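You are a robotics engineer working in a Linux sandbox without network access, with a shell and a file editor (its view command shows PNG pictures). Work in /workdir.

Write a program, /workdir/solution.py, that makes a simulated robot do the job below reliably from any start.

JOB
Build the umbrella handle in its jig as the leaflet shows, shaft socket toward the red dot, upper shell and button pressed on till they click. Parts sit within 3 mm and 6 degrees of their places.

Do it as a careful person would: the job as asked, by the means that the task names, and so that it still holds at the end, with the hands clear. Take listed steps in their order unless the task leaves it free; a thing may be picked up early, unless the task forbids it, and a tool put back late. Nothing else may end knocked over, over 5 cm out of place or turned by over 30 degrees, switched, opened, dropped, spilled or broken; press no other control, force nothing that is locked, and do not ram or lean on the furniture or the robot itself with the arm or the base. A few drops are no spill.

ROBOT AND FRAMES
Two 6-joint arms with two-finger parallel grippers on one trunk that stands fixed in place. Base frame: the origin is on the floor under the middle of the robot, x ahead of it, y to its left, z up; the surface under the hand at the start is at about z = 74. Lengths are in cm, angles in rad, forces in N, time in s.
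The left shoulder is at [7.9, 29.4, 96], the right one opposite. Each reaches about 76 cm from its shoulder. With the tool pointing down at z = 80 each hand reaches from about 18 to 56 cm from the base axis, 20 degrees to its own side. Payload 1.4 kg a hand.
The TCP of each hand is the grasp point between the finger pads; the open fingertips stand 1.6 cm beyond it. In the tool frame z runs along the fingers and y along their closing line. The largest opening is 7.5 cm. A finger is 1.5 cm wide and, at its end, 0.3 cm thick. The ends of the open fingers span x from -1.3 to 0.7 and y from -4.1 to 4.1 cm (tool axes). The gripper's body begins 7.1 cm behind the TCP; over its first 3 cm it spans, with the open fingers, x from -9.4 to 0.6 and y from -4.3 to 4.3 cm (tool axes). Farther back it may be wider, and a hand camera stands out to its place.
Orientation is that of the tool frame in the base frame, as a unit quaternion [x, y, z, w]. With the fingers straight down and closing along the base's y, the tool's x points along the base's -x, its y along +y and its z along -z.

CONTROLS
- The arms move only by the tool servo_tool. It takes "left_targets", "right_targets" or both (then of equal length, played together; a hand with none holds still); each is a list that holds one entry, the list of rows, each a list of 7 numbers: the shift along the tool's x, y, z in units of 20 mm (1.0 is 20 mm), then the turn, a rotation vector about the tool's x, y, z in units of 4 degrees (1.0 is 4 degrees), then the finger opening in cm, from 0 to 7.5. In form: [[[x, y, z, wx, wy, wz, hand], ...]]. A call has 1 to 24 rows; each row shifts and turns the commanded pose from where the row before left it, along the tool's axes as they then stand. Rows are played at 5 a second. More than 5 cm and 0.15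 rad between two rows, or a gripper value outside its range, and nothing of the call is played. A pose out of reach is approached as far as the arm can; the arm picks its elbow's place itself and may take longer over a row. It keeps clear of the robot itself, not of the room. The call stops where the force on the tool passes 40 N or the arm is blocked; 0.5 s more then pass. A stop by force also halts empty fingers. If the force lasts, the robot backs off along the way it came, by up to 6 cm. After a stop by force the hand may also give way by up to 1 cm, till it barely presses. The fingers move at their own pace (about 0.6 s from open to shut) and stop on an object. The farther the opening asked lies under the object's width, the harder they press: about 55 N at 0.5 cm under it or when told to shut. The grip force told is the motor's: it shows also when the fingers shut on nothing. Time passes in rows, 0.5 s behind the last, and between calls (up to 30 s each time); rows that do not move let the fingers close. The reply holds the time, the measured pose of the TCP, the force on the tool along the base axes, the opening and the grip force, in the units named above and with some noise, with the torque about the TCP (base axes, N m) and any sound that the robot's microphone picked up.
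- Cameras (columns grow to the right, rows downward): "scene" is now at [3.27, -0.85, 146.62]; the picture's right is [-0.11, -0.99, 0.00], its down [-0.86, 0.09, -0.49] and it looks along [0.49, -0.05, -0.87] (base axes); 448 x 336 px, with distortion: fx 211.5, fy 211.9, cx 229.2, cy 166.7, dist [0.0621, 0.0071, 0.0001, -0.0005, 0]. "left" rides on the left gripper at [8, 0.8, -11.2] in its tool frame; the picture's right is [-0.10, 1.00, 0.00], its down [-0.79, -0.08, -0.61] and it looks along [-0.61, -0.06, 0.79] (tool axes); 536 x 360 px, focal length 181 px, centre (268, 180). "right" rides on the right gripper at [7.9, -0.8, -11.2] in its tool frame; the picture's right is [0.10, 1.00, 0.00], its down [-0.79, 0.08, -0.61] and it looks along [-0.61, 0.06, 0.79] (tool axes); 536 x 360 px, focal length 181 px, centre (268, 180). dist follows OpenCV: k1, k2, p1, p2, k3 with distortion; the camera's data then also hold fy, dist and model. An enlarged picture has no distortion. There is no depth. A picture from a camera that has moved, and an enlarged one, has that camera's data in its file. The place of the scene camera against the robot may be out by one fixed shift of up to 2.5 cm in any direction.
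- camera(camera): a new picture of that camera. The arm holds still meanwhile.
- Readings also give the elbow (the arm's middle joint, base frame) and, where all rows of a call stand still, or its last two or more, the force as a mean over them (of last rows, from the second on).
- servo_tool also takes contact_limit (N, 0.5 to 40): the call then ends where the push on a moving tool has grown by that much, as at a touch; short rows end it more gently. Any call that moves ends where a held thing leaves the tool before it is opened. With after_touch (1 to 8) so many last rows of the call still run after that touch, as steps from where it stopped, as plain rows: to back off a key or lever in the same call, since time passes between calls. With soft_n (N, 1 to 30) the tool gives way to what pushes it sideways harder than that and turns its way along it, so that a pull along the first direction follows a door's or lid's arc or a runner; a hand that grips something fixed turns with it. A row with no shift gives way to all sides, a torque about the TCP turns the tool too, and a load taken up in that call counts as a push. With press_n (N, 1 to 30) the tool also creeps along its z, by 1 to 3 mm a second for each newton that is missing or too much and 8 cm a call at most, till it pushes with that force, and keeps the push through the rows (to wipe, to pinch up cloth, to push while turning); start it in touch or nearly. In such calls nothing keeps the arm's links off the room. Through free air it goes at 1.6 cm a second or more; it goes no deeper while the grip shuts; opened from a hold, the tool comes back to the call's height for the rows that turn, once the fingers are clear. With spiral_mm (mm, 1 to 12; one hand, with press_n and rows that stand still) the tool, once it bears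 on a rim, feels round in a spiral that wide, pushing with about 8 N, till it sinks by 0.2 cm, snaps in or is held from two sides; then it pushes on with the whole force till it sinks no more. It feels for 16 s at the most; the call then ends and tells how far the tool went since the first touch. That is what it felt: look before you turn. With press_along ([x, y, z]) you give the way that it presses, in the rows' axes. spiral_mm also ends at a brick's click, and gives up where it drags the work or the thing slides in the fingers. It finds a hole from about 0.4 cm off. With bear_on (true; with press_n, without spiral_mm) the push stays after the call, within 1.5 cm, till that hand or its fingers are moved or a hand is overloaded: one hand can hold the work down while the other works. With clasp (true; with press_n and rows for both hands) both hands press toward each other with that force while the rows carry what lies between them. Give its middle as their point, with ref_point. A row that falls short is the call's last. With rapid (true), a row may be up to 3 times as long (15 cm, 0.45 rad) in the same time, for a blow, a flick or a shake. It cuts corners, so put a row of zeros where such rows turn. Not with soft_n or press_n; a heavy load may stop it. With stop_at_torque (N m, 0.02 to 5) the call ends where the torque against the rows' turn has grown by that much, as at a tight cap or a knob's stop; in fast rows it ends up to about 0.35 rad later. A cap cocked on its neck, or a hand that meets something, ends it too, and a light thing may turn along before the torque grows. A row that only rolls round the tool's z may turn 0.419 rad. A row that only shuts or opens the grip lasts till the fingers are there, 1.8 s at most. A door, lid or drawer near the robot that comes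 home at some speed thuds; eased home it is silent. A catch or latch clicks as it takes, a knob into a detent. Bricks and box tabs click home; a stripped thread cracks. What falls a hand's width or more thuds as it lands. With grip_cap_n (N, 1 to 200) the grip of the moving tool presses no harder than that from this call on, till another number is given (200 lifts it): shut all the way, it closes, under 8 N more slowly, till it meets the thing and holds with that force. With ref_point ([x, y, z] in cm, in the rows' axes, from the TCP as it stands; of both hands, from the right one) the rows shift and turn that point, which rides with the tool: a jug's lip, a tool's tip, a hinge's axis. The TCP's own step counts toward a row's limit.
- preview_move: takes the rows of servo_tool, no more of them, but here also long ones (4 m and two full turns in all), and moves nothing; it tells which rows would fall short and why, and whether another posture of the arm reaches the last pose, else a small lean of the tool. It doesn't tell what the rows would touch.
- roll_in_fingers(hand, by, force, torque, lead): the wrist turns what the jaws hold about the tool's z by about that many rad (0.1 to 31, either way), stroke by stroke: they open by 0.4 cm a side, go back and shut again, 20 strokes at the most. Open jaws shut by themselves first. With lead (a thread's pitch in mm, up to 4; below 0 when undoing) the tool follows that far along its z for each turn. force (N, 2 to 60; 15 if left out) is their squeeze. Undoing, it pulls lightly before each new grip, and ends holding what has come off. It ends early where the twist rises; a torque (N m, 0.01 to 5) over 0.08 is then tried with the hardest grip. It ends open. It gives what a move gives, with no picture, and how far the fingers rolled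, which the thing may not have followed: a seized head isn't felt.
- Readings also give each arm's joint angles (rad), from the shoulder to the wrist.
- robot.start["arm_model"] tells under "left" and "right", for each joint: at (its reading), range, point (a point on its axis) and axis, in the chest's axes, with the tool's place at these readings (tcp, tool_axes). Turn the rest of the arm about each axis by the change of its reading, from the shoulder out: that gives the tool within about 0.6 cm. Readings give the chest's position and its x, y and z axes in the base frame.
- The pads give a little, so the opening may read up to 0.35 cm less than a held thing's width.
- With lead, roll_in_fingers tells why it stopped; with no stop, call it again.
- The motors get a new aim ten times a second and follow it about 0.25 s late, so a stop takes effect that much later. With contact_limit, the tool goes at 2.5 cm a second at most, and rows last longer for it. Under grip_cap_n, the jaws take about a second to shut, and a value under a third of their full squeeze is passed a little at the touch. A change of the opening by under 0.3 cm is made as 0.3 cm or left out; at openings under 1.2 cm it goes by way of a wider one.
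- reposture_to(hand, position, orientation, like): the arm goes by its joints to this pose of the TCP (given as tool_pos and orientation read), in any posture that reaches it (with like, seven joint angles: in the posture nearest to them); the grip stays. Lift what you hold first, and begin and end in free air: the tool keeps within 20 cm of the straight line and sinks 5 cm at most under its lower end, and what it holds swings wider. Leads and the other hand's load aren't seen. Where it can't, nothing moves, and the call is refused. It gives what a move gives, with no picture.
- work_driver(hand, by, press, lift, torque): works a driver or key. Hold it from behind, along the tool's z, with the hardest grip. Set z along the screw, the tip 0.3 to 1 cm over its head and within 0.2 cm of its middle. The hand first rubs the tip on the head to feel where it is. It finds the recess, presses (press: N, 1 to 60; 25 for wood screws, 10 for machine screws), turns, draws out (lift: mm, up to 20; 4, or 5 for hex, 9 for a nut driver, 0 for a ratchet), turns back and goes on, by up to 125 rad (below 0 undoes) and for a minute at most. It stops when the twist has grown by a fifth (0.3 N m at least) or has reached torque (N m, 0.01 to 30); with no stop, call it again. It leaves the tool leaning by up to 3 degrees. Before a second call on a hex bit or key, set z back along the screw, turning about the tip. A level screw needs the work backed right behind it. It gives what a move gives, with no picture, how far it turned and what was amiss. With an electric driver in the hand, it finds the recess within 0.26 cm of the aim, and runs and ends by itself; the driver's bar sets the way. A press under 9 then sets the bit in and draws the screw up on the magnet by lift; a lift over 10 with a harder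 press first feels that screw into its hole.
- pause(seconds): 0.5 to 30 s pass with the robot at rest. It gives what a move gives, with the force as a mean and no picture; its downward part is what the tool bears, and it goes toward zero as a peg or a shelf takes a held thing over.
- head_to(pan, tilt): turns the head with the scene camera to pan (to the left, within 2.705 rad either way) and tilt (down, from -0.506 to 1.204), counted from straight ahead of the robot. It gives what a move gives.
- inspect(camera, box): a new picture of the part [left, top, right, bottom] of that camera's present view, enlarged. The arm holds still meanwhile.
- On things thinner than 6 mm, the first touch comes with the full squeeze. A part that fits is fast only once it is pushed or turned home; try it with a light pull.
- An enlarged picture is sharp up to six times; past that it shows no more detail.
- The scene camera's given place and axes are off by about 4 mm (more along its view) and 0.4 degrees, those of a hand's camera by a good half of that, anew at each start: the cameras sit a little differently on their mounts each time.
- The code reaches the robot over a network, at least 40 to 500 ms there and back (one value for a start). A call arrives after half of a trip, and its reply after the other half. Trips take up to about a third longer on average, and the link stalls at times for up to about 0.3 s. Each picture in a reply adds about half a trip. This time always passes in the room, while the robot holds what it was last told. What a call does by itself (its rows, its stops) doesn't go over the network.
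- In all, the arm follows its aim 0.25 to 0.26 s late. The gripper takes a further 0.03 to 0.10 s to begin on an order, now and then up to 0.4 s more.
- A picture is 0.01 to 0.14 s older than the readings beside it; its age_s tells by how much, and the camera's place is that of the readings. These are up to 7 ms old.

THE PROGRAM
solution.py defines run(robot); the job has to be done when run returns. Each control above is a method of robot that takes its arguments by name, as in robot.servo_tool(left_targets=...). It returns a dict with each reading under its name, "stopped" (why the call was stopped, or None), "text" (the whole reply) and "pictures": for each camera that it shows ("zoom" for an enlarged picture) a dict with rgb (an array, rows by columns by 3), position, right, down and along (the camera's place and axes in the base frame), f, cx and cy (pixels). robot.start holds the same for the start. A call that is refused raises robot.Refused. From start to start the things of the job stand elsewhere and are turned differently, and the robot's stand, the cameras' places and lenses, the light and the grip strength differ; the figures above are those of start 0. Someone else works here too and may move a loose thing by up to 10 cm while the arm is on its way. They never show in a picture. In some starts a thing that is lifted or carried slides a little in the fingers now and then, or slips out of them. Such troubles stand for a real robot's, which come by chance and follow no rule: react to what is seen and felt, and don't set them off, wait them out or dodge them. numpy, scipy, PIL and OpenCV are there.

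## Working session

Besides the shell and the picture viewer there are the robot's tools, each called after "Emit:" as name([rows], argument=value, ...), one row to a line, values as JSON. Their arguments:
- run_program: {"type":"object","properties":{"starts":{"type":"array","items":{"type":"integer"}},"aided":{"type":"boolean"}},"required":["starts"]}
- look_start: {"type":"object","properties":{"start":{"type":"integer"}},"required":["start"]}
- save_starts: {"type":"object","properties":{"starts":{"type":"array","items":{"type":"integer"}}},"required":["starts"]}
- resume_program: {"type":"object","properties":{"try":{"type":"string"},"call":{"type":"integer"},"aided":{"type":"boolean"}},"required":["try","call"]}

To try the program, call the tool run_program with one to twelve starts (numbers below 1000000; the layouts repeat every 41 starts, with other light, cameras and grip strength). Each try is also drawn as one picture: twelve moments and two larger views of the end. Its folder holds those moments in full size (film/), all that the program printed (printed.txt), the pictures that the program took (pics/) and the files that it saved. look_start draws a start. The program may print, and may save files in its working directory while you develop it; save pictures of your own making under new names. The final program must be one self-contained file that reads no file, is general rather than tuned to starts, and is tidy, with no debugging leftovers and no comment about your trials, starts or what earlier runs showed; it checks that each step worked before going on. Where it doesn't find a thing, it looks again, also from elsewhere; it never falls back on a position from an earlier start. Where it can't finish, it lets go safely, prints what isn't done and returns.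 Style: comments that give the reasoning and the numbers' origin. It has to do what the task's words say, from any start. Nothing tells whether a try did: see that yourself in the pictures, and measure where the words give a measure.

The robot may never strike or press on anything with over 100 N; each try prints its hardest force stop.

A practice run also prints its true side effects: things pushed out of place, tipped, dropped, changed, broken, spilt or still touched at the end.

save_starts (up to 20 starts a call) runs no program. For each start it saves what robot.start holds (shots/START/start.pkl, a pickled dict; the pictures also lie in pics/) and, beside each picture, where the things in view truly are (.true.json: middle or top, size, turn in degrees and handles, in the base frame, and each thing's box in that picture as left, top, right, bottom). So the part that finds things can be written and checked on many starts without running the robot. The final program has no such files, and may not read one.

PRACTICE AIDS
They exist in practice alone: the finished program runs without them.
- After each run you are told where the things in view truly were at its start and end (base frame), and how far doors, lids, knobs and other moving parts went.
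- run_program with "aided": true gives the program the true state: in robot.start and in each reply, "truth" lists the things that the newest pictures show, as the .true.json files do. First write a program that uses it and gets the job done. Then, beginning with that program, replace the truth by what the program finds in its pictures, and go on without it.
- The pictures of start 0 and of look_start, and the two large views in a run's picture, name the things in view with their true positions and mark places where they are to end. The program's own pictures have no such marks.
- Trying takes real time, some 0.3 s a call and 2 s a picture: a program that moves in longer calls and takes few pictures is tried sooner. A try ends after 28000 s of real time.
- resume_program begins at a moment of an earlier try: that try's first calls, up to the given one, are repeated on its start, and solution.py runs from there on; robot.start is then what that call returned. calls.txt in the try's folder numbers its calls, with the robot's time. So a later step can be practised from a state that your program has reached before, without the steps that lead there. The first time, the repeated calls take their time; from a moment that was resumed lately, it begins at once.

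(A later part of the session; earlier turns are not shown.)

```bash
cd /workdir; cat src/00_header.py src/10_geometry.py src/20_shapes.py src/30_parts.py src/35_steps.py
```

```text
"""Assembles the umbrella handle in its jig."""

import itertools

import cv2
import numpy as np
from scipy.spatial.transform import Rotation

# ----------------------------------------------------------------------------
# Poses (4 x 4 matrices; cm and rad)
# ----------------------------------------------------------------------------

def unit(v):
    return v / np.maximum(np.linalg.norm(v, axis=-1, keepdims=True), 1e-12)


def skew(v):
    return np.array([[0, -v[2], v[1]], [v[2], 0, -v[0]], [-v[1], v[0], 0.0]])


def rot(vector):
    return cv2.Rodrigues(np.asarray(vector, float))[0]


def rot_vector(matrix):
    return Rotation.from_matrix(matrix).as_rotvec()


def pose(matrix=None, place=(0, 0, 0)):
    out = np.eye(4)
    out[:3, 3] = place
    if matrix is not None:
        out[:3, :3] = matrix
    return out


def shift(x=0.0, y=0.0, z=0.0):
    return pose(None, (x, y, z))


def turn(x=0.0, y=0.0, z=0.0):
    return pose(rot((x, y, z)))


def inverse(t):
    return pose(t[:3, :3].T, -t[:3, :3].T @ t[:3, 3])


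def apply(t, points):
    return np.asarray(points) @ t[:3, :3].T + t[:3, 3]


def nudge(six):
    """The small motion [shift, rotation vector] as a pose."""
    return pose(rot(six[3:]), six[:3])


def between(a, b):
    """The motion from pose a to pose b in a's axes: a @ nudge(result) == b."""
    d = inverse(a) @ b
    return np.r_[d[:3, 3], rot_vector(d[:3, :3])]


def adjoint(t):
    """Carries a small motion from the axes of t into those that t is given in."""
    r = t[:3, :3]
    return np.block([[r, skew(t[:3, 3]) @ r], [np.zeros((3, 3)), r]])


def yaw_of(t):
    return np.arctan2(t[1, 0] - t[0, 1], t[0, 0] + t[1, 1])


def tilt_of(t):
    return np.arccos(np.clip(t[2, 2], -1, 1))


# ----------------------------------------------------------------------------
# Shapes: unions of convex prisms, some with prisms cut out of them
# ----------------------------------------------------------------------------

class Prism:
    """A convex outline drawn out from z0 to z1 in its own frame.

    bevel is the radius of its edges: one for all, or (bottom, top, upright).
    """

    def __init__(self, outline, z0, z1, frame=np.eye(4), bevel=0.0, cuts=()):
        outline = np.asarray(outline, float)
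        self.bevel, self.cuts = np.broadcast_to(bevel, 3), cuts
        self.low, self.high = (apply(frame, np.c_[outline, np.full(len(outline), z)])
                               for z in (z0, z1))
        self.axis = frame[:3, 2]
        self.sides = np.cross(unit(np.roll(self.low, -1, 0) - self.low), self.axis)
        self.sides *= np.sign(self.sides[0] @ (self.low[0] - self.low.mean(0)))
        self.normals = np.vstack([self.sides, self.axis, -self.axis])
        self.offsets = np.sum(self.normals * np.vstack([self.low, self.high[0], self.low[0]]), 1)

    def depth(self, points):
        """Distance outside the nearest face; negative inside."""
        out = (points @ self.normals.T - self.offsets).max(1)
        for cut in self.cuts:
            out = np.maximum(out, -cut.depth(points))
        return out

    def span(self, origin, rays):
        """Where each line origin + t * ray enters and leaves the uncut prism."""
        rate = rays @ self.normals.T
        rate[np.abs(rate) < 1e-9] = 1e-9
        t = (self.offsets - self.normals @ origin) / rate
        return np.where(rate < 0, t, -np.inf).max(1), np.where(rate > 0, t, np.inf).min(1)

    def first_hit(self, origin, rays):
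        """The t at which each line first meets material, or infinity."""
        near, far = self.span(origin, rays)
        holes = [cut.span(origin, rays) for cut in self.cuts]
        for enter, leave in holes * len(holes):
            near = np.where((enter <= near + 1e-6) & (leave > near), leave, near)
        return np.where((near < far - 1e-5) & (far > 0), near, np.inf)

    def edge_rows(self, spacing):
        """Points along all edges, as rows [point, tangent, normal 1, normal 2, bevel]."""
        rows = []
        ring = np.roll(self.low, -1, 0) - self.low
        ends = np.r_[0, np.cumsum(np.linalg.norm(ring, axis=1))]
        count = int(np.ceil(ends[-1] / spacing))
        for along in (np.arange(count) + 0.5) * ends[-1] / count:
            i = np.searchsorted(ends, along) - 1
            for rim, cap, bevel in zip((self.low, self.high), (-self.axis, self.axis), self.bevel):
                point = rim[i] + unit(ring[i]) * (along - ends[i])
                rows.append(np.r_[point, unit(ring[i]), self.sides[i], cap, bevel])
        count = int(np.ceil(np.linalg.norm(self.high[0] - self.low[0]) / spacing))
        for i, (low, high) in enumerate(zip(self.low, self.high)):
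            for part in (np.arange(count) + 0.5) / count:
                rows.append(np.r_[low + part * (high - low), self.axis,
                                  self.sides[i - 1], self.sides[i], self.bevel[2]])
        return rows


def rectangle(x0, x1, y0, y1):
    return [(x0, y0), (x1, y0), (x1, y1), (x0, y1)]


def circle(x, y, radius, corners=32, start=0.0):
    angles = start + np.arange(corners) * 2 * np.pi / corners
    return np.c_[x + radius * np.cos(angles), y + radius * np.sin(angles)]


def rounded(half_x, half_y, radius):
    arcs = []
    for quarter, (sx, sy) in enumerate(((1, 1), (-1, 1), (-1, -1), (1, -1))):
        angles = (quarter + np.linspace(0, 1, 7)) * np.pi / 2
        arcs.append(np.c_[sx * (half_x - radius) + radius * np.cos(angles),
                          sy * (half_y - radius) + radius * np.sin(angles)])
    return np.vstack(arcs)


def box(x0, x1, y0, y1, z0, z1, **more):
    return Prism(rectangle(*sorted((x0, x1)), *sorted((y0, y1))), z0, z1, **more)


class Shape:
    """A rigid body: tells which of its edges a camera sees and what it hides.

    trusted picks, from an array of points, those whose edges are good to measure by.
    """

    def __init__(self, prisms, spacing, trusted=lambda points: True):
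        self.prisms = prisms
        self.corners = np.vstack([np.vstack([p.low, p.high]) for p in prisms])
        self.low, self.high = self.corners.min(0), self.corners.max(0)
        self.middle = (self.low + self.high) / 2
        self.radius = np.linalg.norm(self.corners - self.middle, axis=1).max()
        rows = np.array([row for p in prisms for q in (p, *p.cuts) for row in q.edge_rows(spacing)])
        point, tangent, one, two = (rows[:, i:i + 3] for i in (0, 3, 6, 9))
        # Faces that meet at under 25 degrees are facets of one round surface.
        smooth = np.sum(one * two, 1) > 0.9
        # Of the four quarters round a true edge, one or three hold material;
        # edges that are buried or cut away fail this test.
        into_two, into_one = unit(np.cross(tangent, one)), unit(np.cross(tangent, two))
        into_two *= np.sign(np.sum(into_two * two, 1))[:, None]
        into_one *= np.sign(np.sum(into_one * one, 1))[:, None]
        signs = np.array([(-1, -1), (-1, 1), (1, -1), (1, 1)])
        full = np.array([self.depth(point + 0.01 * (a * into_one + b * into_two)) < 0
                         for a, b in signs]).T
        convex, concave = full.sum(1) == 1, full.sum(1) == 3
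        outward = np.where(convex[:, None], -signs[full.argmax(1)], signs[full.argmin(1)])
        on_skin = (self.depth(point - 0.01 * one) < 0) & (self.depth(point + 0.01 * one) > 0)
        outward[smooth] = 1
        keep = np.where(smooth, on_skin, convex | concave) & trusted(point)
        self.point, self.tangent = point[keep], tangent[keep]
        self.one, self.two = (one * outward[:, :1])[keep], (two * outward[:, 1:])[keep]
        self.smooth, self.concave = smooth[keep], (concave & ~smooth)[keep]
        self.bevel = np.where(convex & ~smooth, rows[:, 12], 0)[keep]

    def depth(self, points):
        return np.min([p.depth(points) for p in self.prisms], 0)

    def first_hit(self, origin, rays):
        return np.min([p.first_hit(origin, rays) for p in self.prisms], 0)

    def edges_from(self, eye):
        """The edge points seen from eye, their tangents, outward normals and kind."""
        sight = unit(eye - self.point)
        facing_one, facing_two = np.sum(self.one * sight, 1), np.sum(self.two * sight, 1)
        contour = ((facing_one > 0) != (facing_two > 0)) & ~self.concave
        crease = (np.minimum(facing_one, facing_two) > 0.15) & ~self.smooth
        take = contour | crease
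        sight, contour, tangent = sight[take], contour[take], self.tangent[take]
        one, two, corner = self.one[take], self.two[take], self.point[take]
        middle = unit(one + two)
        across = unit(np.cross(tangent, sight))
        across *= np.where(np.sum(across * middle, 1) < 0, -1, 1)[:, None]
        # A rounded edge shows where its little cylinder turns away from the eye.
        axis = -(one + two) / (1 + np.sum(one * two, 1))[:, None]
        point = corner + self.bevel[take, None] * (axis + np.where(contour[:, None], across, middle))
        probe = corner + 0.02 * np.where(contour[:, None], across, middle)
        hit = self.first_hit(eye, probe - eye)
        seen = hit > 0.995
        kind = np.where(contour, np.where(np.isinf(hit), OUTLINE, STEP), CREASE)
        return point[seen], tangent[seen], across[seen], kind[seen]


# An outline has the background behind it, a step more of the same body.
OUTLINE, STEP, CREASE = range(3)


# ----------------------------------------------------------------------------
# The things of the job. Sizes are those of the parts themselves, in cm. Each
# has z = 0 at its foot and +x toward the red dot once it is in its place.
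# ----------------------------------------------------------------------------

TABLE = 74.0
# Frames that lay a prism's axis along x (outline in y, z) or y (outline in x, z).
ALONG_X = pose(np.array([[0, 0, 1], [1, 0, 0], [0, 1, 0]]))
ALONG_Y = pose(np.array([[1, 0, 0], [0, 0, 1], [0, 1, 0]]))

# Colours relative to the bare table's, which cancels light and colour cast:
# the middle and spread of log(red / green), log(blue / green), log(brightness).
BARE = (0, 0, 0), (0.02, 0.035, 0.25)
GREY = (-0.08, 0.14, -0.3), (0.035, 0.05, 0.3)
BLUE = (-0.5, 0.7, -0.8), (0.22, 0.2, 0.6)
CREAM = (0.015, -0.12, -0.15), (0.03, 0.05, 0.4)
BLACK = (-0.03, 0.08, -1.3), (0.08, 0.15, 0.3)
YELLOW = (0.16, -0.95, -0.3), (0.08, 0.35, 0.4)
STEEL = (-0.035, 0.12, -0.35), (0.03, 0.05, 0.45)
WHITE = (-0.03, 0.12, 0.1), (0.03, 0.045, 0.3)
PAPER = (-0.025, 0.1, 0.2), (0.03, 0.04, 0.25)
RED = (0.9, 0.0, -0.65), (0.3, 0.12, 0.4)


class Part(Shape):
    """A shape with a name and colour; turns says how often it repeats about z (0: round)."""

    def __init__(self, name, colour, prisms, spacing, turns=1, **more):
        super().__init__(prisms, spacing, **more)
        self.name, self.colour, self.turns = name, colour, turns


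def tube(x, outer, inner, z0, z1, **more):
    return Prism(circle(x, 0, outer), z0, z1, cuts=[Prism(circle(x, 0, inner), z0, z1)], **more)


def mirrored(x0, x1, y0, y1, z0, z1):
    return [box(x0, x1, side * y0, side * y1, z0, z1, bevel=0.04) for side in (1, -1)]


# The jig's z = 0 is the top of its plate. Its polished sides mirror the table,
# so only the edges from there up can be seen.
JIG_PLATE = 1.0
RED_DOT = (7.05, 1.25, 0.0)
JIG = Part('jig', GREY, [
    box(-8.48, 8.48, -3.56, 3.56, -0.09, -0.06),
    box(4.68, 5.4, -1.2, 1.2, -0.08, 0.57, bevel=0.06),
    box(-6.8, -4.68, -1.2, 1.2, -0.08, 0.35, bevel=0.06),
    Prism(circle(*RED_DOT[:2], 0.5), -0.08, 0.02),
    Prism(circle(-7.33, 2.5, 0.54, 6, np.pi / 6), -0.08, 0.26),
    Prism(circle(7.33, -2.5, 0.54, 6, np.pi / 6), -0.08, 0.26),
    *mirrored(2.43, 3.59, 1.97, 2.59, -0.08, 0.76),
    *mirrored(-3.59, -2.43, 1.97, 2.59, -0.08, 0.76)], 0.2)

LOWER = Part('lower shell', BLUE, [
    Prism(rounded(4.6, 1.895, 0.7), 0, 1.37, bevel=(0.35, 0.08, 0), cuts=[
        Prism(rounded(4.35, 1.68, 0.57), 0.33, 1.37),
        box(-4.6, -4.35, -0.45, 0.45, 0.33, 1.37),
        box(4.35, 4.6, -0.75, 0.75, 0.68, 1.37)]),
    Prism(circle(-0.3, 0, 0.3, 24), 0.2, 2.38, bevel=0.12),
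    box(-3.35, -3.1, -1.7, 1.7, 0.2, 1.09, bevel=0.05),
    box(-1.82, -1.57, -1.7, 1.7, 0.2, 1.09, bevel=0.05),
    *mirrored(-3.1, -1.82, 0.96, 1.15, 0.2, 1.09),
    *mirrored(-0.89, 0.29, 0.76, 0.95, 0.2, 1.67),
    *mirrored(1.66, 1.94, 0.8, 1.7, 0.2, 1.09),
    *mirrored(1.94, 4.19, 1.06, 1.24, 0.2, 1.09)], 0.15)

SOCKET = Part('shaft socket', CREAM, [
    box(-1.7, -1.3, -1, 1, 0, 2, bevel=0.08),
    box(0.055, 0.465, -1, 1, 0, 2, bevel=0.08),
    Prism(circle(0, 1, 0.705), -1.6, 1.71, ALONG_X, 0.08,
          cuts=[Prism(circle(0, 1, 0.5), 0.5, 1.71, ALONG_X)])], 0.1)

EYE = Part('strap eye', BLACK, [
    box(0.775, 1.57, -0.895, 0.895, 0, 0.98, bevel=0.08),
    box(-0.2, 0.9, -0.4, 0.4, 0, 0.97, bevel=0.08),
    tube(-0.68, 0.895, 0.435, 0, 0.97, bevel=0.08)], 0.1)

BLOCK = Part('lock block', YELLOW, [box(-0.595, 0.595, -0.897, 0.897, 0, 1.68, bevel=0.07)], 0.08, turns=2)

# The coil is taken as the tube that it winds round.
SPRING = Part('spring', STEEL, [tube(0, 0.506, 0.423, 0.02, 0.91, bevel=0.04)], 0.06, turns=0)

CATCH = Part('catch', WHITE, [
    box(-1.303, 0.303, -0.703, 0.703, 0.01, 1, bevel=0.055, cuts=[Prism(circle(-0.5, 0, 0.347, 24), 0, 1)]),
    Prism([(0.2, -0.535), (1.295, -0.205), (1.295, 0.205), (0.2, 0.535)], 0.01, 0.99, bevel=0.055)], 0.08)

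UPPER = Part('upper shell', BLUE, [
    Prism(rounded(4.6, 1.89, 0.68), 0.05, 1.6, bevel=(0.05, 0.37, 0), cuts=[
        Prism(rounded(4.37, 1.67, 0.5), 0, 1.37),
        box(4.37, 4.6, -0.74, 0.74, 0, 0.71)]),
    tube(-0.3, 1.21, 0.93, 1.4, 2.0, bevel=0.02)], 0.15)

BUTTON = Part('button', RED, [Prism(circle(0, 0, 0.894), 0.04, 1.13, bevel=(0.08, 0.1, 0))], 0.08, turns=0)

# The leaflet is an A3 sheet on a stand; its frame is the middle of its lower edge.
LEAFLET = Part('leaflet', PAPER, [Prism([(0, 0), (19.3, 0), (15.2, 26.3)], -21.2, 21.2, ALONG_X)], 0.5,
               trusted=lambda p: p[:, 1] < 0.58 * p[:, 2] + 0.1)


def finger(side):
    """One finger in tool axes, moved so that its pad lies in y = 0."""
    flip = np.diag([1, side, 1, 1.0])
    back = Prism([(-0.5, 1.6), (-2.62, -1), (-4.8, -3), (-9.4, -6), (-9.4, 1.6)], 0, 3.1, flip @ ALONG_Y)
    blade = [(0, 1.6), (0.283, 1.6), (0.763, -1.09), (0.763, -6.5), (0, -6.5)]
    root = [(0, -1.09), (0.763, -1.09), (3.025, -6.5), (0, -6.5)]
    prisms = [Prism(outline, -9.4, 0.6, flip @ ALONG_X, cuts=[back]) for outline in (blade, root)]
    # Only the tip and the straight front are modelled closely enough to measure by.
    return Shape(prisms, 0.08, lambda p: (p[:, 2] > -1) | ((p[:, 2] > -2.6) & (p[:, 0] > 0)))


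FINGERS = {side: finger(side) for side in (1, -1)}

class Grip:
    """A way to take a part: the jaws close round (x, 0), across it or end to end.

    tips is the fingertips' height over the part's foot. lift is how far over
    its seat the part is let go, so that the fingers stay clear of the shell.
    """

    def __init__(self, x, width, tips, lift, end_to_end=False):
        self.x, self.width, self.tips, self.lift = x, width, tips, lift
        self.yaw = np.pi / 2 * end_to_end

    def hand(self, yaw, pitch):
        """The hand's pose in the part's frame; pitch leans the hand toward its camera."""
        lean = turn(y=-pitch) @ np.diag([-1, 1, -1, 1.0])
        pad = apply(lean, PAD)
        lowest = pad[:, 2].min()
        middle = pad[pad[:, 2] < lowest + 0.5, 0].mean()
        return shift(self.x) @ turn(z=self.yaw + yaw) @ shift(-middle, 0, self.tips - lowest) @ lean


# Points on the end of a pad in tool axes: 1.05 cm wide at the tip, the back at 45 degrees.
PAD = np.array([(x, 0, z) for z in np.arange(1.6, 0, -0.05) for x in np.arange(0.6, z - 2.06, -0.05)])


class Step:
    """One step of the leaflet: part goes onto base at seat.

    entry is the height over the seat at which it first may touch something.
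    """

    def __init__(self, part, base, seat, entry, grips, clicks=False):
        self.part, self.base, self.seat = part, base, shift(*seat)
        self.entry, self.grips, self.clicks = entry, grips, clicks


STEPS = [
    Step(LOWER, JIG, (0, 0, 0), 0.75, [Grip(0, 3.8, 0.4, 0)]),
    Step(SOCKET, LOWER, (3.75, 0, 0.33), 0.8, [Grip(0, 3.4, 1.0, 0.1, True), Grip(0.26, 2, 1.05, 0.2)]),
    Step(EYE, LOWER, (-5.03, 0, 0.33), 1.05, [Grip(-0.8, 1.8, 0.3, 0)]),
    Step(BLOCK, LOWER, (-2.46, 0, 0.33), 0.8, [Grip(0, 1.8, 0.9, 0.25), Grip(0, 1.2, 0.9, 0.25, True)]),
    Step(SPRING, LOWER, (-0.3, 0, 0.33), 2.05, [Grip(0, 1.05, 0.25, 1.3)]),
    Step(CATCH, LOWER, (0.2, 0, 1.23), 1.15, [Grip(-0.5, 1.4, 0.35, 0.3)]),
    Step(UPPER, LOWER, (0, 0, 1.33), 0.7, [Grip(0, 3.8, 0.4, 0)], clicks=True),
    Step(BUTTON, UPPER, (-0.3, 0, 0.95), 1.05, [Grip(0, 1.8, 0.6, 0.6)], clicks=True)]


def diameters(centre, width, frame=np.eye(4), count=8):
    """The pinches across something round, whose axis is the frame's z."""
    return [(centre, frame[:3, :3] @ (np.cos(a), np.sin(a), 0), width) for a in np.arange(count) * np.pi / count]


# Where else a part can be pinched to fetch or right it: middle, closing line and width.
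X, Y, Z = np.eye(3)
PINCHES = {
    LOWER: [((x, 0, 0.85), Y, 3.8) for x in (-3, -1.5, 0, 1.5, 3)] + diameters((-0.3, 0, 2.05), 0.6),
    SOCKET: [((x, 0, 1), line, 2) for x in (-1.5, 0.26) for line in (Y, Z)] + [((0, 0, 1), X, 3.4)]
            + diameters((1.15, 0, 1), 1.4, ALONG_X, 6),
    EYE: [((1.17, 0, 0.5), Y, 1.8), ((0, 0, 0.5), X, 3.15)] + diameters((-0.68, 0, 0.5), 1.8),
    BLOCK: [((0, 0, z), line, width) for z in (0.85, 1.2) for line, width in ((X, 1.2), (Y, 1.8))],
    SPRING: diameters((0, 0, 0.45), 1.05, count=16),
    CATCH: [((-0.5, 0, 0.5), Y, 1.4), ((0, 0, 0.5), X, 2.6)],
    UPPER: [((x, 0, 0.8), Y, 3.8) for x in (-3, -1.5, 0, 1.5, 3)] + diameters((-0.3, 0, 1.9), 2.42),
    BUTTON: diameters((0, 0, 0.6), 1.8, count=16)}
```

```bash
cd /workdir; cat src/40_vision.py src/50_belief.py
```

```text
# ----------------------------------------------------------------------------
# Vision: finds a shape by its edges and colour, and fits its pose to the edges
# ----------------------------------------------------------------------------

# Brightness and two colour differences; colour counts double, as shadows have none.
CHANNELS = np.float32([[1 / 3, 1 / 3, 1 / 3], [1.41, 0, -1.41], [0.82, -1.63, 0.82]])

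# Added to all pixel values, so that the grain in black does not pass for colour.
DARK = 4.0


def sample(image, pixels):
    pixels = np.float32(pixels)
    shape = pixels.shape[:-1] + image.shape[2:]
    pixels = pixels.reshape(len(pixels), -1, 2)
    return cv2.remap(image, pixels, None, cv2.INTER_LINEAR,
                     borderMode=cv2.BORDER_REPLICATE).reshape(shape)


def blur(image, sigma):
    return cv2.GaussianBlur(image, (0, 0), sigma)


class Picture:
    """A picture without distortion, its colours divided by the bare table's."""

    def __init__(self, colours, f, centre):
        self.colours, self.f, self.centre = np.float32(colours), f, np.asarray(centre, float)
        self.size = np.array(colours.shape[1::-1])
        self.smooth = blur(self.colours, 0.7)
        self.tone = self.smooth @ CHANNELS.T
        self.cache = {}

    def project(self, points):
        # centre counts from the picture's corner, pixel numbers from a pixel's middle.
        return self.f * points[..., :2] / np.maximum(points[..., 2:], 0.1) + self.centre - 0.5

    def rays(self, pixels):
        flat = (np.asarray(pixels) + 0.5 - self.centre) / self.f
        return np.concatenate([flat, np.ones_like(flat[..., :1])], -1)

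    def holds(self, pixels, margin=3):
        return np.all((pixels > margin) & (pixels < self.size - 1 - margin), -1)

    def shrunk(self, scale):
        """The picture made smaller by about this factor, in steps of root two."""
        step = int(round(-2 * np.log2(scale)))
        if step <= 0:
            return self
        if step not in self.cache:
            scale = 2 ** (-step / 2)
            small = cv2.resize(self.colours, None, fx=scale, fy=scale, interpolation=cv2.INTER_AREA)
            self.cache[step] = Picture(small, self.f * scale, self.centre * scale)
        return self.cache[step]

    def likeness(self, colour):
        """For each pixel, from 0 to 1, how well it has this colour."""
        if colour not in self.cache:
            red, green, blue = np.moveaxis(np.log(self.smooth), 2, 0)
            found = np.dstack([red - green, blue - green, np.log(self.tone[..., 0])])
            off = np.sum(((found - np.float32(colour[0])) / np.float32(colour[1])) ** 2, 2)
            self.cache[colour] = 1 / (1 + (off / 4) ** 2)
        return self.cache[colour]

    def colourful(self):
        """1 where the colour is much stronger than any on the table, floor or paper."""
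        return np.float32(np.linalg.norm(self.tone[..., 1:], axis=2) > 0.5 * self.tone[..., 0])

    def grain(self):
        """Edges as vectors at twice their normal's angle, of length 1 where they are plain."""
        if 'grain' not in self.cache:
            dx, dy = (cv2.Sobel(self.tone, -1, *order) / 8 for order in ((1, 0), (0, 1)))
            xx, xy, yy = (np.sum(a * b, 2) for a, b in ((dx, dx), (dx, dy), (dy, dy)))
            # A step of 2.5 % of the table's brightness a pixel counts half, less in the dark.
            full = xx + yy + 0.025 ** 2 * self.tone[..., 0]
            self.cache['grain'] = blur(np.dstack([(xx - yy) / full, 2 * xy / full]), 0.7)
        return self.cache['grain']


class Edges:
    """The edge points of a shape at a pose (in camera axes) that show in a picture.

    others lists (shape, pose) of what may stand in front of it.
    """

    def __init__(self, picture, shape, where, others=()):
        points, tangents, outward, kinds = shape.edges_from(inverse(where)[:3, 3])
        pixels = picture.project(apply(where, points))
        along = unit(picture.project(apply(where, points + 0.01 * tangents)) - pixels)
        normals = along[:, ::-1] * (1, -1)
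        out = picture.project(apply(where, points + 0.01 * outward)) - pixels
        normals *= np.where(np.sum(normals * out, 1) < 0, -1, 1)[:, None]
        depth = apply(where, points)[:, 2]
        keep = picture.holds(pixels) & (depth > 1)
        # Edges that something in front covers or nearly touches would mislead.
        for other, other_where in others:
            back = inverse(other_where)
            for aside in (-2.5, 2.5):
                rays = picture.rays(pixels + aside * normals) * depth[:, None]
                keep &= other.first_hit(back[:3, 3], rays @ back[:3, :3].T) > 0.998
        self.points, self.pixels, self.normals = points[keep], pixels[keep], normals[keep]
        self.outline = kinds[keep] == OUTLINE
        # Creases show only by shading, so they count less.
        self.weights = np.where(kinds[keep] == CREASE, 0.4, 1.0)
        self.count, self.share = len(self.points), np.mean(keep) if len(keep) else 0.0


def image_motion(picture, where, points):
    """How each point's pixel moves with a small motion of the shape: n x 2 x 6."""
    seen = apply(where, points)
    by_shift = np.zeros((len(points), 2, 3))
    by_shift[:, 0, 0] = by_shift[:, 1, 1] = 1
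    by_shift[:, :, 2] = -seen[:, :2] / seen[:, 2:]
    by_shift = picture.f / seen[:, 2, None, None] * by_shift @ where[:3, :3]
    return np.concatenate([by_shift, np.cross(points[:, None], by_shift)], 2)


def coarse_view(picture, shape, where):
    """The picture at a size where the shape is 20 to 60 pixels in radius, by its own size."""
    return picture.shrunk(20 * shape.radius ** 0.5 * where[2, 3] / (picture.f * shape.radius))


def slide(picture, part, where, reach, others=(), on_table=False):
    """Slides the part's edges over the picture by up to reach cm: the best score and pose.

    The score adds how well edges run along the part's and how the colour
    changes across its outline, each from 0 to 1.
    """
    edges = Edges(picture, part, where, others)
    if edges.count < 15 or not edges.outline.any():
        return -1.0, where
    low = np.floor(edges.pixels.min(0)).astype(int) - 3
    high = np.ceil(edges.pixels.max(0)).astype(int) + 4
    kernel = np.zeros((*(high - low)[::-1], 4), np.float32)

    def mark(pixels, channel, values):
        np.add.at(kernel[..., channel], tuple((np.round(pixels).astype(int) - low).T[::-1]), values)

    nx, ny = edges.normals.T
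    weights = edges.weights / edges.weights.sum()
    mark(edges.pixels, 0, weights * (nx * nx - ny * ny))
    mark(edges.pixels, 1, weights * 2 * nx * ny)
    rim, out = edges.pixels[edges.outline], edges.normals[edges.outline]
    mark(rim - 1.5 * out, 2, 0.6 / len(rim))
    mark(rim + 2.0 * out, 2, -0.3 / len(rim))
    mark(rim + 3.0 * out, 3, 0.4 * on_table / len(rim))
    layers = [*np.moveaxis(picture.grain(), 2, 0), picture.likeness(part.colour), picture.likeness(BARE)]
    room = int(np.ceil(reach * picture.f / where[2, 3]))
    start, end = np.maximum(low - room, 0), np.minimum(high + room, picture.size)
    area = np.dstack([layer[start[1]:end[1], start[0]:end[0]] for layer in layers])
    area = np.pad(area, [*zip((start - low + room)[::-1], (high + room - end)[::-1]), (0, 0)])
    scores = cv2.matchTemplate(area, kernel, cv2.TM_CCORR)
    # A slight pull toward the expected place settles ties.
    steps = np.arange(-room, room + 1)
    scores -= 0.05 * (steps[:, None] ** 2 + steps ** 2) / room ** 2
    row, column = np.unravel_index(scores.argmax(), scores.shape)
    middle = apply(where, part.middle)
    moved = picture.rays(picture.project(middle) + (steps[column], steps[row]))
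    return scores[row, column], pose(rot(np.cross(unit(middle), unit(moved)))) @ where


def find_edges(picture, edges, reach, colour=None):
    """Looks across each edge point for the likeliest edge: its offset in pixels and strength."""
    steps = np.arange(-reach - 2, reach + 2.01, 0.5)
    lines = edges.pixels[:, None] + steps[:, None] * edges.normals[:, None]
    along = edges.normals[:, None, ::-1] * (1.5, -1.5)
    tone = sum(sample(picture.tone, lines + side * along) for side in (-1, 0, 1)) / 3
    slope = np.linalg.norm(tone[:, 3:] - tone[:, :-3], axis=2) / 1.5
    strength = (slope / np.sqrt(tone[:, 3:, 0] + tone[:, :-3, 0]) * 1.4)[:, 1:-1]
    places = (steps[3:] + steps[:-3])[1:-1] / 2
    peaks = (slope[:, 1:-1] >= slope[:, :-2]) & (slope[:, 1:-1] > slope[:, 2:])
    merit = peaks * np.sqrt(strength) * np.exp(-0.5 * (places / (0.7 * reach)) ** 2)
    if colour:
        like = sample(picture.likeness(colour), lines)
        merit *= 0.4 + edges.outline[:, None] * np.maximum(like[:, :-5] - like[:, 5:], 0)
    each, best = np.arange(len(merit)), merit.argmax(1)
    before, at, after = (slope[each, best + i] for i in range(3))
    offset = places[best] + 0.25 * (before - after) / np.minimum(before - 2 * at + after, -1e-9)
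    return np.clip(offset, -reach - 1, reach + 1), strength[each, best] * peaks[each, best]


class Fit:
    """The pose that best agrees with the edges in some pictures and with what was expected.

    views lists (picture, shape, its pose in the fitted frame, others in front).
    pose and covariance are the result; support is the share of the edges that
    were found where they should be, and colour how much of the rim has the part's.
    """

    def __init__(self, views, start, expected, covariance, reaches):
        self.pose, self.covariance = start, covariance
        self.support = self.colour = self.share = 0.0
        belief = np.linalg.inv(covariance)
        for reach in reaches:
            found = [self.measure(*view, reach) for view in views]
            if min(edges.count for edges, _, _ in found) < 15:
                self.support = 0.0
                return
            for width in np.maximum(0.7 * reach * 0.7 ** np.arange(4), 0.8):
                rows = [self.compare(view[0], view[2], *more) for view, more in zip(views, found)]
                motion, miss, weights, clear = (np.concatenate(column) for column in zip(*rows))
                # Neighbouring edge points share their errors: a view counts as
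                # about 15 separate points, each good to half a pixel at best.
                trust = weights * clear / (1 + (miss / width) ** 2) ** 2
                trust *= 15 * len(views) / weights.sum() / (0.6 * width) ** 2
                normal = motion.T @ (motion * trust[:, None]) + belief
                pull = motion.T @ (trust * miss) + belief @ between(self.pose, expected)
                self.pose = self.pose @ nudge(np.linalg.solve(normal, pull))
        self.covariance = np.linalg.inv(normal)
        self.support = np.average(clear * (np.abs(miss) < 1.3), weights=weights)
        picture, shape, edges = *views[0][:2], found[0][0]
        self.share = edges.share
        if isinstance(shape, Part) and edges.outline.any():
            inside = (edges.pixels - 2 * edges.normals)[edges.outline]
            self.colour = sample(picture.likeness(shape.colour), inside).mean()

    def measure(self, picture, shape, offset, others, reach):
        edges = Edges(picture, shape, self.pose @ offset, others)
        if edges.count == 0:
            return edges, None, None
        shifts, strength = find_edges(picture, edges, reach, getattr(shape, 'colour', None))
        # Grain makes slopes of up to about 0.8 % of the table's brightness a pixel.
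        clear = np.clip((strength - 0.008) / 0.012, 0, 1)
        return edges, edges.pixels + shifts[:, None] * edges.normals, clear

    def compare(self, picture, offset, edges, targets, clear):
        points = apply(offset, edges.points)
        motion = np.einsum('ni,nij->nj', edges.normals, image_motion(picture, self.pose, points))
        miss = np.sum((targets - picture.project(apply(self.pose, points))) * edges.normals, 1)
        return motion, miss, edges.weights, clear


def fit_part(picture, part, start, expected, covariance, others=()):
    """Fits from a start that slide gave, whose pixels may be larger than the picture's."""
    coarse = picture.f / coarse_view(picture, part, start).f
    reaches = [r for r in (12, 8, 5) if r < 3.5 * coarse] + [3, 2, 2]
    return Fit([(picture, part, np.eye(4), others)], start, expected, covariance, reaches)


def search_near(picture, part, expected, covariance, others=()):
    """Searches what the covariance allows, up to three standard deviations, and fits."""
    small = coarse_view(picture, part, expected)
    root = np.linalg.cholesky(covariance)
    motion = image_motion(small, expected, part.corners) @ root
    drift = motion.mean(0)
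    # The two ways in which the outline may change most, other than by sliding.
    _, sizes, ways = np.linalg.svd((motion - drift).reshape(-1, 6) / len(motion) ** 0.5, False)
    counts = np.minimum(4, (2.5 * sizes[:2] / 1.5).astype(int))
    grids = [np.arange(-count, count + 1) * 2.5 / (count + 0.5) for count in counts]
    reach = (3 * np.linalg.norm(drift, 2) + 2) * expected[2, 3] / small.f
    tries = []
    for steps in itertools.product(*grids):
        score, where = slide(small, part, expected @ nudge(root @ (steps @ ways[:2])), reach, others)
        tries.append((score - 0.01 * np.dot(steps, steps), where))
    tries.sort(key=lambda entry: -entry[0])
    fits = [fit_part(picture, part, where, expected, covariance, others) for _, where in tries[:2]]
    return max(fits, key=lambda fit: fit.support)


def commonest_colour(rgb):
    """The colour round which most of these pixels cluster."""
    logs = np.log(np.reshape(rgb, (-1, 3)) + DARK)
    logs = np.c_[logs[:, 0] - logs[:, 1], logs[:, 2] - logs[:, 1], logs[:, 1]]
    middle = np.median(logs, 0)
    for width in np.repeat([0.08, 0.04, 0.025], 4):
        weights = np.exp(-0.5 * np.sum(((logs - middle) / (width, width, 0.25)) ** 2, 1))
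        middle = np.average(logs, 0, weights + 1e-12)
    return np.exp(middle[2] + np.array([middle[0], 0, middle[1]]))


def stitch(tiles):
    """Joins enlargements from one camera place into one picture: rgb, f and centre."""
    f = max(tile['f'] for tile in tiles)
    corners = [f * (np.array(corner) - (tile['cx'], tile['cy'])) / tile['f']
               for tile in tiles for corner in ((0, 0), tile['rgb'].shape[1::-1])]
    centre, size = -np.min(corners, 0), np.ptp(corners, axis=0).astype(int)
    total = np.full((*size[::-1], 4), 1e-6, np.float32)
    for tile in tiles:
        # Exposure differs from tile to tile, so they fade into each other.
        weight = np.outer(*(np.bartlett(n + 2)[1:-1] for n in tile['rgb'].shape[:2]))[..., None]
        scale = f / tile['f']
        offset = centre - 0.5 + scale * (0.5 - np.array([tile['cx'], tile['cy']]))
        total += cv2.warpAffine(np.float32(np.dstack([tile['rgb'] * weight, weight])),
                                np.c_[scale * np.eye(2), offset], tuple(size))
    return total[..., :3] / total[..., 3:], f, centre


class TableView:
    """A picture laid out on a grid over the table; camera is its pose in the base frame."""

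    CELL = 0.2
    GRID = np.dstack(np.meshgrid(np.arange(10, 90, CELL), np.arange(-80, 80, CELL), indexing='ij'))

    def __init__(self, picture, camera, level):
        self.picture, self.camera, self.level = picture, camera, level
        self.bare = self.lay_out(picture.likeness(BARE), 0)

    @classmethod
    def lookup(cls, chart, points):
        cells = np.round((points[:, :2] - cls.GRID[0, 0]) / cls.CELL).astype(int)
        return chart[tuple(np.clip(cells, 0, np.array(chart.shape) - 1).T)]

    def lay_out(self, image, height):
        """What the image shows over each cell at this height above the table."""
        points = np.dstack([self.GRID, np.full(self.GRID.shape[:2], self.level + height)])
        pixels = self.picture.project(apply(inverse(self.camera), points))
        return sample(image, pixels) * self.picture.holds(pixels)

    @classmethod
    def distance_to(cls, shape, where):
        """For each cell, how far it is from the ground that a shape covers."""
        cells = np.int32((apply(where, shape.corners)[:, 1::-1] - cls.GRID[0, 0, ::-1]) / cls.CELL)
        outside = cv2.fillConvexPoly(np.ones(cls.GRID.shape[:2], np.uint8), cv2.convexHull(cells), 0)
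        return cv2.distanceTransform(outside, cv2.DIST_L2, 5) * cls.CELL

    def blobs(self, part, allowed, count=5):
        """Places where a patch of the part's colour and size has bare table round it."""
        like = self.lay_out(self.picture.likeness(part.colour), part.high[2] * 0.6)
        size = part.radius / self.CELL
        merit = (blur(like, 0.4 * size) - blur(like, size)) * blur(self.bare, size + 4) * allowed
        places = []
        while len(places) < count and merit.max() > 0.005:
            places.append(self.GRID[np.unravel_index(merit.argmax(), merit.shape)])
            merit[np.linalg.norm(self.GRID - places[-1], axis=2) < 0.7 * part.radius + 0.5] = 0
        return places

    def search(self, part, rests, allowed, others=()):
        """The best match of the part in one of its resting poses: score, pose and which rest."""
        back = inverse(self.camera)
        tries = []
        for place, rest in itertools.product(self.blobs(part, allowed), rests):
            small = coarse_view(self.picture, part, back @ shift(*place, self.level))
            turns = part.turns if rest[2, 2] > 0.9 else 1
            # Turned in steps that move the rim by about 4 pixels of the coarse view.
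            count = int(28 * part.radius ** 0.5 / turns) if turns else 1
            for yaw in np.arange(count) * 2 * np.pi / count / max(turns, 1):
                guess = back @ shift(*place, self.level) @ turn(z=yaw) @ rest
                tries.append((*slide(small, part, guess, 0.4 + 0.3 * part.radius, others, True), rest))
        best = 0.0, None, None
        for _, where, rest in sorted(tries, key=lambda entry: -entry[0])[:4]:
            # It lies flat, but the camera's distance from it may be out by 3 %.
            sight = np.r_[unit(inverse(where)[:3, 3]), 0, 0, 0] * 0.03 * where[2, 3]
            upright = np.r_[0, 0, 0, (self.camera @ where)[2, :3]] * 0.2
            covariance = (np.diag([0.3, 0.3, 0.3, 0.02, 0.02, 0.02]) ** 2
                          + np.outer(sight, sight) + np.outer(upright, upright))
            fit = fit_part(self.picture, part, where, where, covariance, others)
            small = coarse_view(self.picture, part, where)
            score = slide(small, part, fit.pose, 0.05, others, True)[0] * fit.support
            if score > best[0]:
                best = score, self.camera @ fit.pose, rest
        return best

# ----------------------------------------------------------------------------
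# Belief: one Kalman filter over the arms' errors, the cameras and all things
# ----------------------------------------------------------------------------

class Belief:
    """Holds the joint covariance of its members' errors."""

    def __init__(self):
        self.members, self.covariance = [], np.zeros((0, 0))

    def enrol(self, member, spread):
        old = len(self.covariance)
        self.members.append(member)
        self.covariance = np.pad(self.covariance, (0, len(spread)))
        self.loosen(slice(old, old + len(spread)), spread)
        return slice(old, old + len(spread))

    def loosen(self, slot, spread, keep=1.0):
        """Keeps a share of the errors in a slot, and adds new ones."""
        self.covariance[slot] *= keep
        self.covariance[:, slot] *= keep
        self.covariance[slot, slot] += np.diag(np.square(spread))

    def relate(self, base, frame):
        """The pose of frame in base, and how it changes with all errors."""
        (base_pose, base_slope), (frame_pose, frame_slope) = base.locate(), frame.locate()
        where = inverse(base_pose) @ frame_pose
        return where, frame_slope - adjoint(inverse(where)) @ base_slope

    def expect(self, base, frame):
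        """The pose of frame in base, with its covariance."""
        where, slope = self.relate(base, frame)
        return where, slope @ self.covariance @ slope.T + 1e-7 * np.eye(6)

    def accept(self, base, frame, fit):
        """Takes over a fit that began from expect(base, frame)."""
        prior = self.expect(base, frame)[1]
        gain = self.covariance @ self.relate(base, frame)[1].T @ np.linalg.inv(prior)
        self.covariance -= gain @ (prior - fit.covariance) @ gain.T
        self.covariance = (self.covariance + self.covariance.T) / 2
        # Repeated, because a first correction may be too large to be linear.
        for _ in range(3):
            step = gain @ between(self.relate(base, frame)[0], fit.pose)
            for member in self.members:
                member.correct(step[member.slot])


class Frame:
    """Something that keeps an uncertain pose in a parent frame (None: the robot's base)."""

    def __init__(self, belief, parent=None, local=np.eye(4), spread=np.zeros(6)):
        self.belief, self.parent, self.local = belief, parent, local
        self.slot = belief.enrol(self, spread)

    def locate(self):
        where, slope = np.eye(4), np.zeros((6, len(self.belief.covariance)))
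        if self.parent:
            where, slope = self.parent.locate()
        slope = adjoint(inverse(self.local)) @ slope
        slope[:, self.slot] += np.eye(6)
        return where @ self.local, slope

    @property
    def pose(self):
        return self.parent.pose @ self.local if self.parent else self.local

    def correct(self, step):
        self.local = self.local @ nudge(step)

    def loosen(self, spread):
        self.belief.loosen(self.slot, spread)

    def restart(self, parent, local, spread):
        """Forgets what was known of it."""
        self.parent, self.local = parent, local
        self.belief.loosen(self.slot, spread, keep=0.0)

    def hand_over(self, parent):
        """Moves with a new parent from now on, from where it is."""
        self.local, slope = self.belief.relate(parent, self)
        change = np.eye(slope.shape[1])
        change[self.slot] = slope
        self.parent, self.belief.covariance = parent, change @ self.belief.covariance @ change.T
```

```bash
cd /workdir; cat src/60_arms.py
```

```text
# ----------------------------------------------------------------------------
# Arms
# ----------------------------------------------------------------------------

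class Trouble(Exception):
    """A step did not go as planned."""


def nearest_rotation(matrix):
    return Rotation.from_matrix(matrix).as_matrix()


def camera_pose(picture):
    axes = np.c_[picture['right'], picture['down'], picture['along']]
    return pose(nearest_rotation(axes), picture['position'])


def raised(poses, height):
    return shift(z=height) @ poses


class Chain:
    """An arm's six joints after the robot's own model; works on many postures at once."""

    ELBOW, ROLL = 2, 5

    def __init__(self, model, chest):
        self.real = [i for i, axis in enumerate(model['axis']) if any(axis)]
        self.at = np.array(model['at'])[self.real]
        self.low, self.high = np.array(model['range'])[self.real].T
        # The elbow is straight at 0.24 rad; near there the arm loses its hold on distance.
        self.low[self.ELBOW] = 0.45
        self.points = apply(chest, np.array(model['point'])[self.real])
        self.axes = unit(np.array(model['axis'])[self.real]) @ chest[:3, :3].T
        self.home = chest @ pose(nearest_rotation(np.transpose(model['tool_axes'])), model['tcp'])
        self.foot = self.points[0, :2]

    def forward(self, joints):
        """The tool's poses, and a point on each joint's axis and that axis."""
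        moved = np.tile(np.eye(4), (len(joints), 1, 1))
        points, axes = [], []
        for point, axis, angles in zip(self.points, self.axes, (joints - self.at).T):
            points.append(moved[:, :3, :3] @ point + moved[:, :3, 3])
            axes.append(moved[:, :3, :3] @ axis)
            cross, angles = skew(axis), angles[:, None, None]
            step = np.tile(np.eye(4), (len(joints), 1, 1))
            step[:, :3, :3] += np.sin(angles) * cross + (1 - np.cos(angles)) * (cross @ cross)
            step[:, :3, 3] = point - step[:, :3, :3] @ point
            moved = moved @ step
        return moved @ self.home, np.stack(points, 1), np.stack(axes, 1)

    def slopes(self, joints):
        """The tool's poses, and their motion in tool axes for a turn of each joint."""
        tools, points, axes = self.forward(joints)
        shifts = np.cross(axes, tools[:, None, :3, 3] - points)
        motion = np.concatenate([shifts @ tools[:, :3, :3], axes @ tools[:, :3, :3]], 2)
        return tools, motion.transpose(0, 2, 1)

    def solve(self, goals, joints=None):
        """Joint angles for these tool poses, and whether each is reached."""
        if joints is None:
            # From a middle posture with the tool down, turned and rolled toward the goal.
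            away = goals[:, :2, 3] - self.foot
            bearing = np.arctan2(away[:, 1], away[:, 0])
            joints = np.tile([0, 0.5, 1.5, 1.0, np.pi / 2, 0], (len(goals), 1))
            joints[:, 0] = -bearing
            rest = np.linalg.inv(self.forward(joints)[0]) @ goals
            joints[:, self.ROLL] = -np.arctan2(rest[:, 1, 0] - rest[:, 0, 1], rest[:, 0, 0] + rest[:, 1, 1])
        joints = np.clip(np.broadcast_to(joints, (len(goals), 6)), self.low, self.high)
        # A radian counts as 20 cm, about the hand's length.
        scale = np.array([1, 1, 1, 20, 20, 20.0])
        for _ in range(25):
            tools, motion = self.slopes(joints)
            rest = np.linalg.inv(tools) @ goals
            miss = np.c_[rest[:, :3, 3], rot_vector(rest[:, :3, :3])] * scale
            if np.abs(miss).max() < 1e-3:
                break
            across = motion.transpose(0, 2, 1) * scale
            step = np.linalg.solve(across @ across.transpose(0, 2, 1) + 0.1 * np.eye(6),
                                   across @ miss[..., None])[..., 0]
            step /= np.maximum(1, np.abs(step).max(1, keepdims=True) / 0.4)
            joints = np.clip(joints + step, self.low, self.high)
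        return joints, np.abs(miss).max(1) < 0.02

    def strain(self, joints):
        """A cost that grows near the joints' ends and with a straight elbow."""
        spare = np.minimum(joints - self.low, self.high - joints)
        return (np.sum(np.maximum(0, 1 - spare / 0.2) ** 2, 1) * 4
                + np.maximum(0, 1.1 - joints[:, self.ELBOW]) ** 2 * 6)

    def loads(self, joints):
        """Each joint's torque in N m from the weight beyond it, with guessed masses."""
        tools, points, axes = (each[0] for each in self.forward(joints[None]))
        masses = [(points[1:3].mean(0), 1.4), (points[2:4].mean(0), 1.0), (points[4], 0.45),
                  (points[5], 0.4), (apply(tools, (-4, 0, -10)), 0.6)]
        return np.array([sum(axes[i] @ np.cross(place - points[i], (0, 0, -0.098 * mass))
                             for place, mass in masses[max(i - 1, 0):]) for i in range(6)])


class Arm:
    """One arm: where its hand truly is, as a frame of the belief, and how to move it.

    The joints stand off their readings by a fixed offset, by a give under
    weight and by a rest that changes with the posture.
    """

    OFFSET, GIVE, REST = 0.03, 0.003, 0.004
    OPEN = 7.5

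    def __init__(self, robot, belief, side):
        self.robot, self.belief, self.side = robot, belief, side
        start = robot.start
        chest = pose(nearest_rotation(np.transpose(start['chest axes'])), start['chest position'])
        self.chain = Chain(start['arm_model'][side], chest)
        self.errors = np.zeros(18)
        self.slot = belief.enrol(self, np.repeat([self.OFFSET, self.GIVE, self.REST], 6))
        self.joints = np.array(start[side + '_joint angles'])[self.chain.real]
        self.read(start)
        self.aim, self.opening = self.reading, self.OPEN
        mount = inverse(self.reading) @ camera_pose(start['pictures'][side])
        self.camera = Camera(self, mount, np.repeat([0.25, 0.003], 3), side, start)
        self.calibrated, self.held = False, None

    def read(self, reply):
        matrix = Rotation.from_quat(reply[self.side + '_orientation']).as_matrix()
        self.gap = reply[self.side + '_finger_gap']
        self.reading, before = pose(matrix, reply[self.side + '_tool_pos']), self.joints
        self.joints = self.chain.solve(self.reading[None], before)[0][0]
        # Even the least move takes up the gears' play anew.
        keep = 0.95 * np.exp(-np.linalg.norm(self.joints - before))
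        self.errors[12:] *= keep
        rest = slice(self.slot.start + 12, self.slot.stop)
        self.belief.loosen(rest, np.full(6, self.REST * np.sqrt(1 - keep ** 2)), keep)

    def bend(self, joints):
        """The motion from read to true hand at these joint readings, and its slope."""
        by_error = np.hstack([np.eye(6), np.diag(self.chain.loads(joints)), np.eye(6)])
        tools, motion = self.chain.slopes(np.array([joints, joints + by_error @ self.errors]))
        return tools[1] @ inverse(tools[0]), motion[1] @ by_error

    def locate(self):
        bend, by_error = self.bend(self.joints)
        slope = np.zeros((6, len(self.belief.covariance)))
        slope[:, self.slot] = by_error
        return bend @ self.reading, slope

    @property
    def pose(self):
        return self.bend(self.joints)[0] @ self.reading

    def correct(self, step):
        self.errors += step

    def offsets(self):
        """How far the joints stand off their readings now; good to 2 mm for other postures."""
        return self.errors[:6] + self.errors[6:12] * self.chain.loads(self.joints) + self.errors[12:]

    def solve(self, goals, near=None):
        """Joint readings that put the hand truly at these poses, and whether each is reached."""
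        off = self.offsets()
        joints, reached = self.chain.solve(goals, None if near is None else near + off)
        joints = joints - off
        return joints, reached & np.all((joints > self.chain.low) & (joints < self.chain.high), 1)

    def as_read(self, goal, near=None):
        """What the readings will say when the hand is truly at goal."""
        joints = self.joints if near is None else near
        for _ in range(2):
            reading = inverse(self.bend(joints)[0]) @ goal
            joints = self.chain.solve(reading[None], joints)[0][0]
        return reading

    def play(self, aims, openings=None, **options):
        """Aims at these poses in turn, one a row; returns the last reply."""
        rows = []
        for aim, self.opening in zip(aims, openings or [self.opening] * len(aims)):
            whole = between(self.aim, aim)
            # A row may shift by 5 cm and turn by 0.15 rad at the most.
            for left in range(int(max(np.linalg.norm(whole[:3]) / 4.5, np.linalg.norm(whole[3:]) / 0.14)), -1, -1):
                step = between(self.aim, aim) / (left + 1)
                self.aim = self.aim @ nudge(step)
                rows.append(np.r_[step[:3] / 2, np.degrees(step[3:]) / 4, self.opening].tolist())
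        for first in range(0, len(rows), 24):
            reply = self.robot.servo_tool(**{self.side + '_targets': [rows[first:first + 24]]}, **options)
            self.read(reply)
            if reply['stopped'] or options.get('press_n'):
                # The robot has chosen its own aim, close to where the hand is.
                self.aim = self.reading
            if reply['stopped']:
                raise Trouble(f"the {self.side} arm was stopped: {reply['stopped']}")
        return reply

    def glide(self, aim, pace=0.8, rest=3):
        """Aims along a straight line at up to pace cm a row, then rests; the joints need a second."""
        step = between(self.aim, aim)
        count = int(np.ceil(max(np.linalg.norm(step[:3]), 20 * np.linalg.norm(step[3:]), 1e-3) / pace))
        aims = [self.aim @ nudge(step * (row + 1) / count) for row in range(count)]
        return self.play(aims + [aim] * rest)

    def move(self, goal, **options):
        return self.glide(self.as_read(goal), **options)

    def rise(self, height):
        """Lifts the hand straight. The shoulder starts late, which would draw it 2 mm inward."""
        outward = unit(self.reading[:2, 3] - self.chain.foot)
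        self.play([shift(*0.2 * outward, 0.5) @ self.aim])
        self.glide(raised(self.aim, height), pace=0.6)

    def grip(self, opening, **options):
        """Changes the opening gently, with the hand at rest."""
        steps = np.linspace(min(self.gap, self.OPEN), opening, 2 + int(abs(opening - self.gap) / 1.5))
        openings = [*steps[1:], opening, opening, opening]
        return self.play([self.aim] * len(openings), openings, **options)

    def fingers(self):
        """Both fingers as (shape, pose in the hand)."""
        return [(shape, shift(y=side * self.gap / 2)) for side, shape in FINGERS.items()]


class Camera(Frame):
    """A camera as a frame of the belief; table is the bare table's colour as it sees it."""

    def __init__(self, arm_or_head, mount, spread, name, start):
        super().__init__(arm_or_head.belief, arm_or_head, mount, spread)
        lens = start['pictures'][name]
        self.name, self.f, self.centre = name, lens['f'], np.array([lens['cx'], lens['cy']])
        self.size = np.array(lens['rgb'].shape[1::-1])
        self.table = commonest_colour(lens['rgb'][::4, ::4])

    def box(self, points, margin):
        """The least box that shows these points with a margin in cm, at most six times enlarged."""
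        seen = apply(inverse(self.pose), points)
        if seen[:, 2].min() < 1:
            return None
        pixels = self.f * seen[:, :2] / seen[:, 2:] + self.centre
        middle = (pixels.min(0) + pixels.max(0)) / 2
        span = np.ptp(pixels, axis=0) + 2 * margin * self.f / seen[:, 2].mean()
        size = self.size * np.clip((span / self.size).max(), 1 / 5.9, 1)
        corner = np.clip(middle - size / 2, 0, self.size - size)
        return [int(value) for value in (*corner, *(corner + size))]
```

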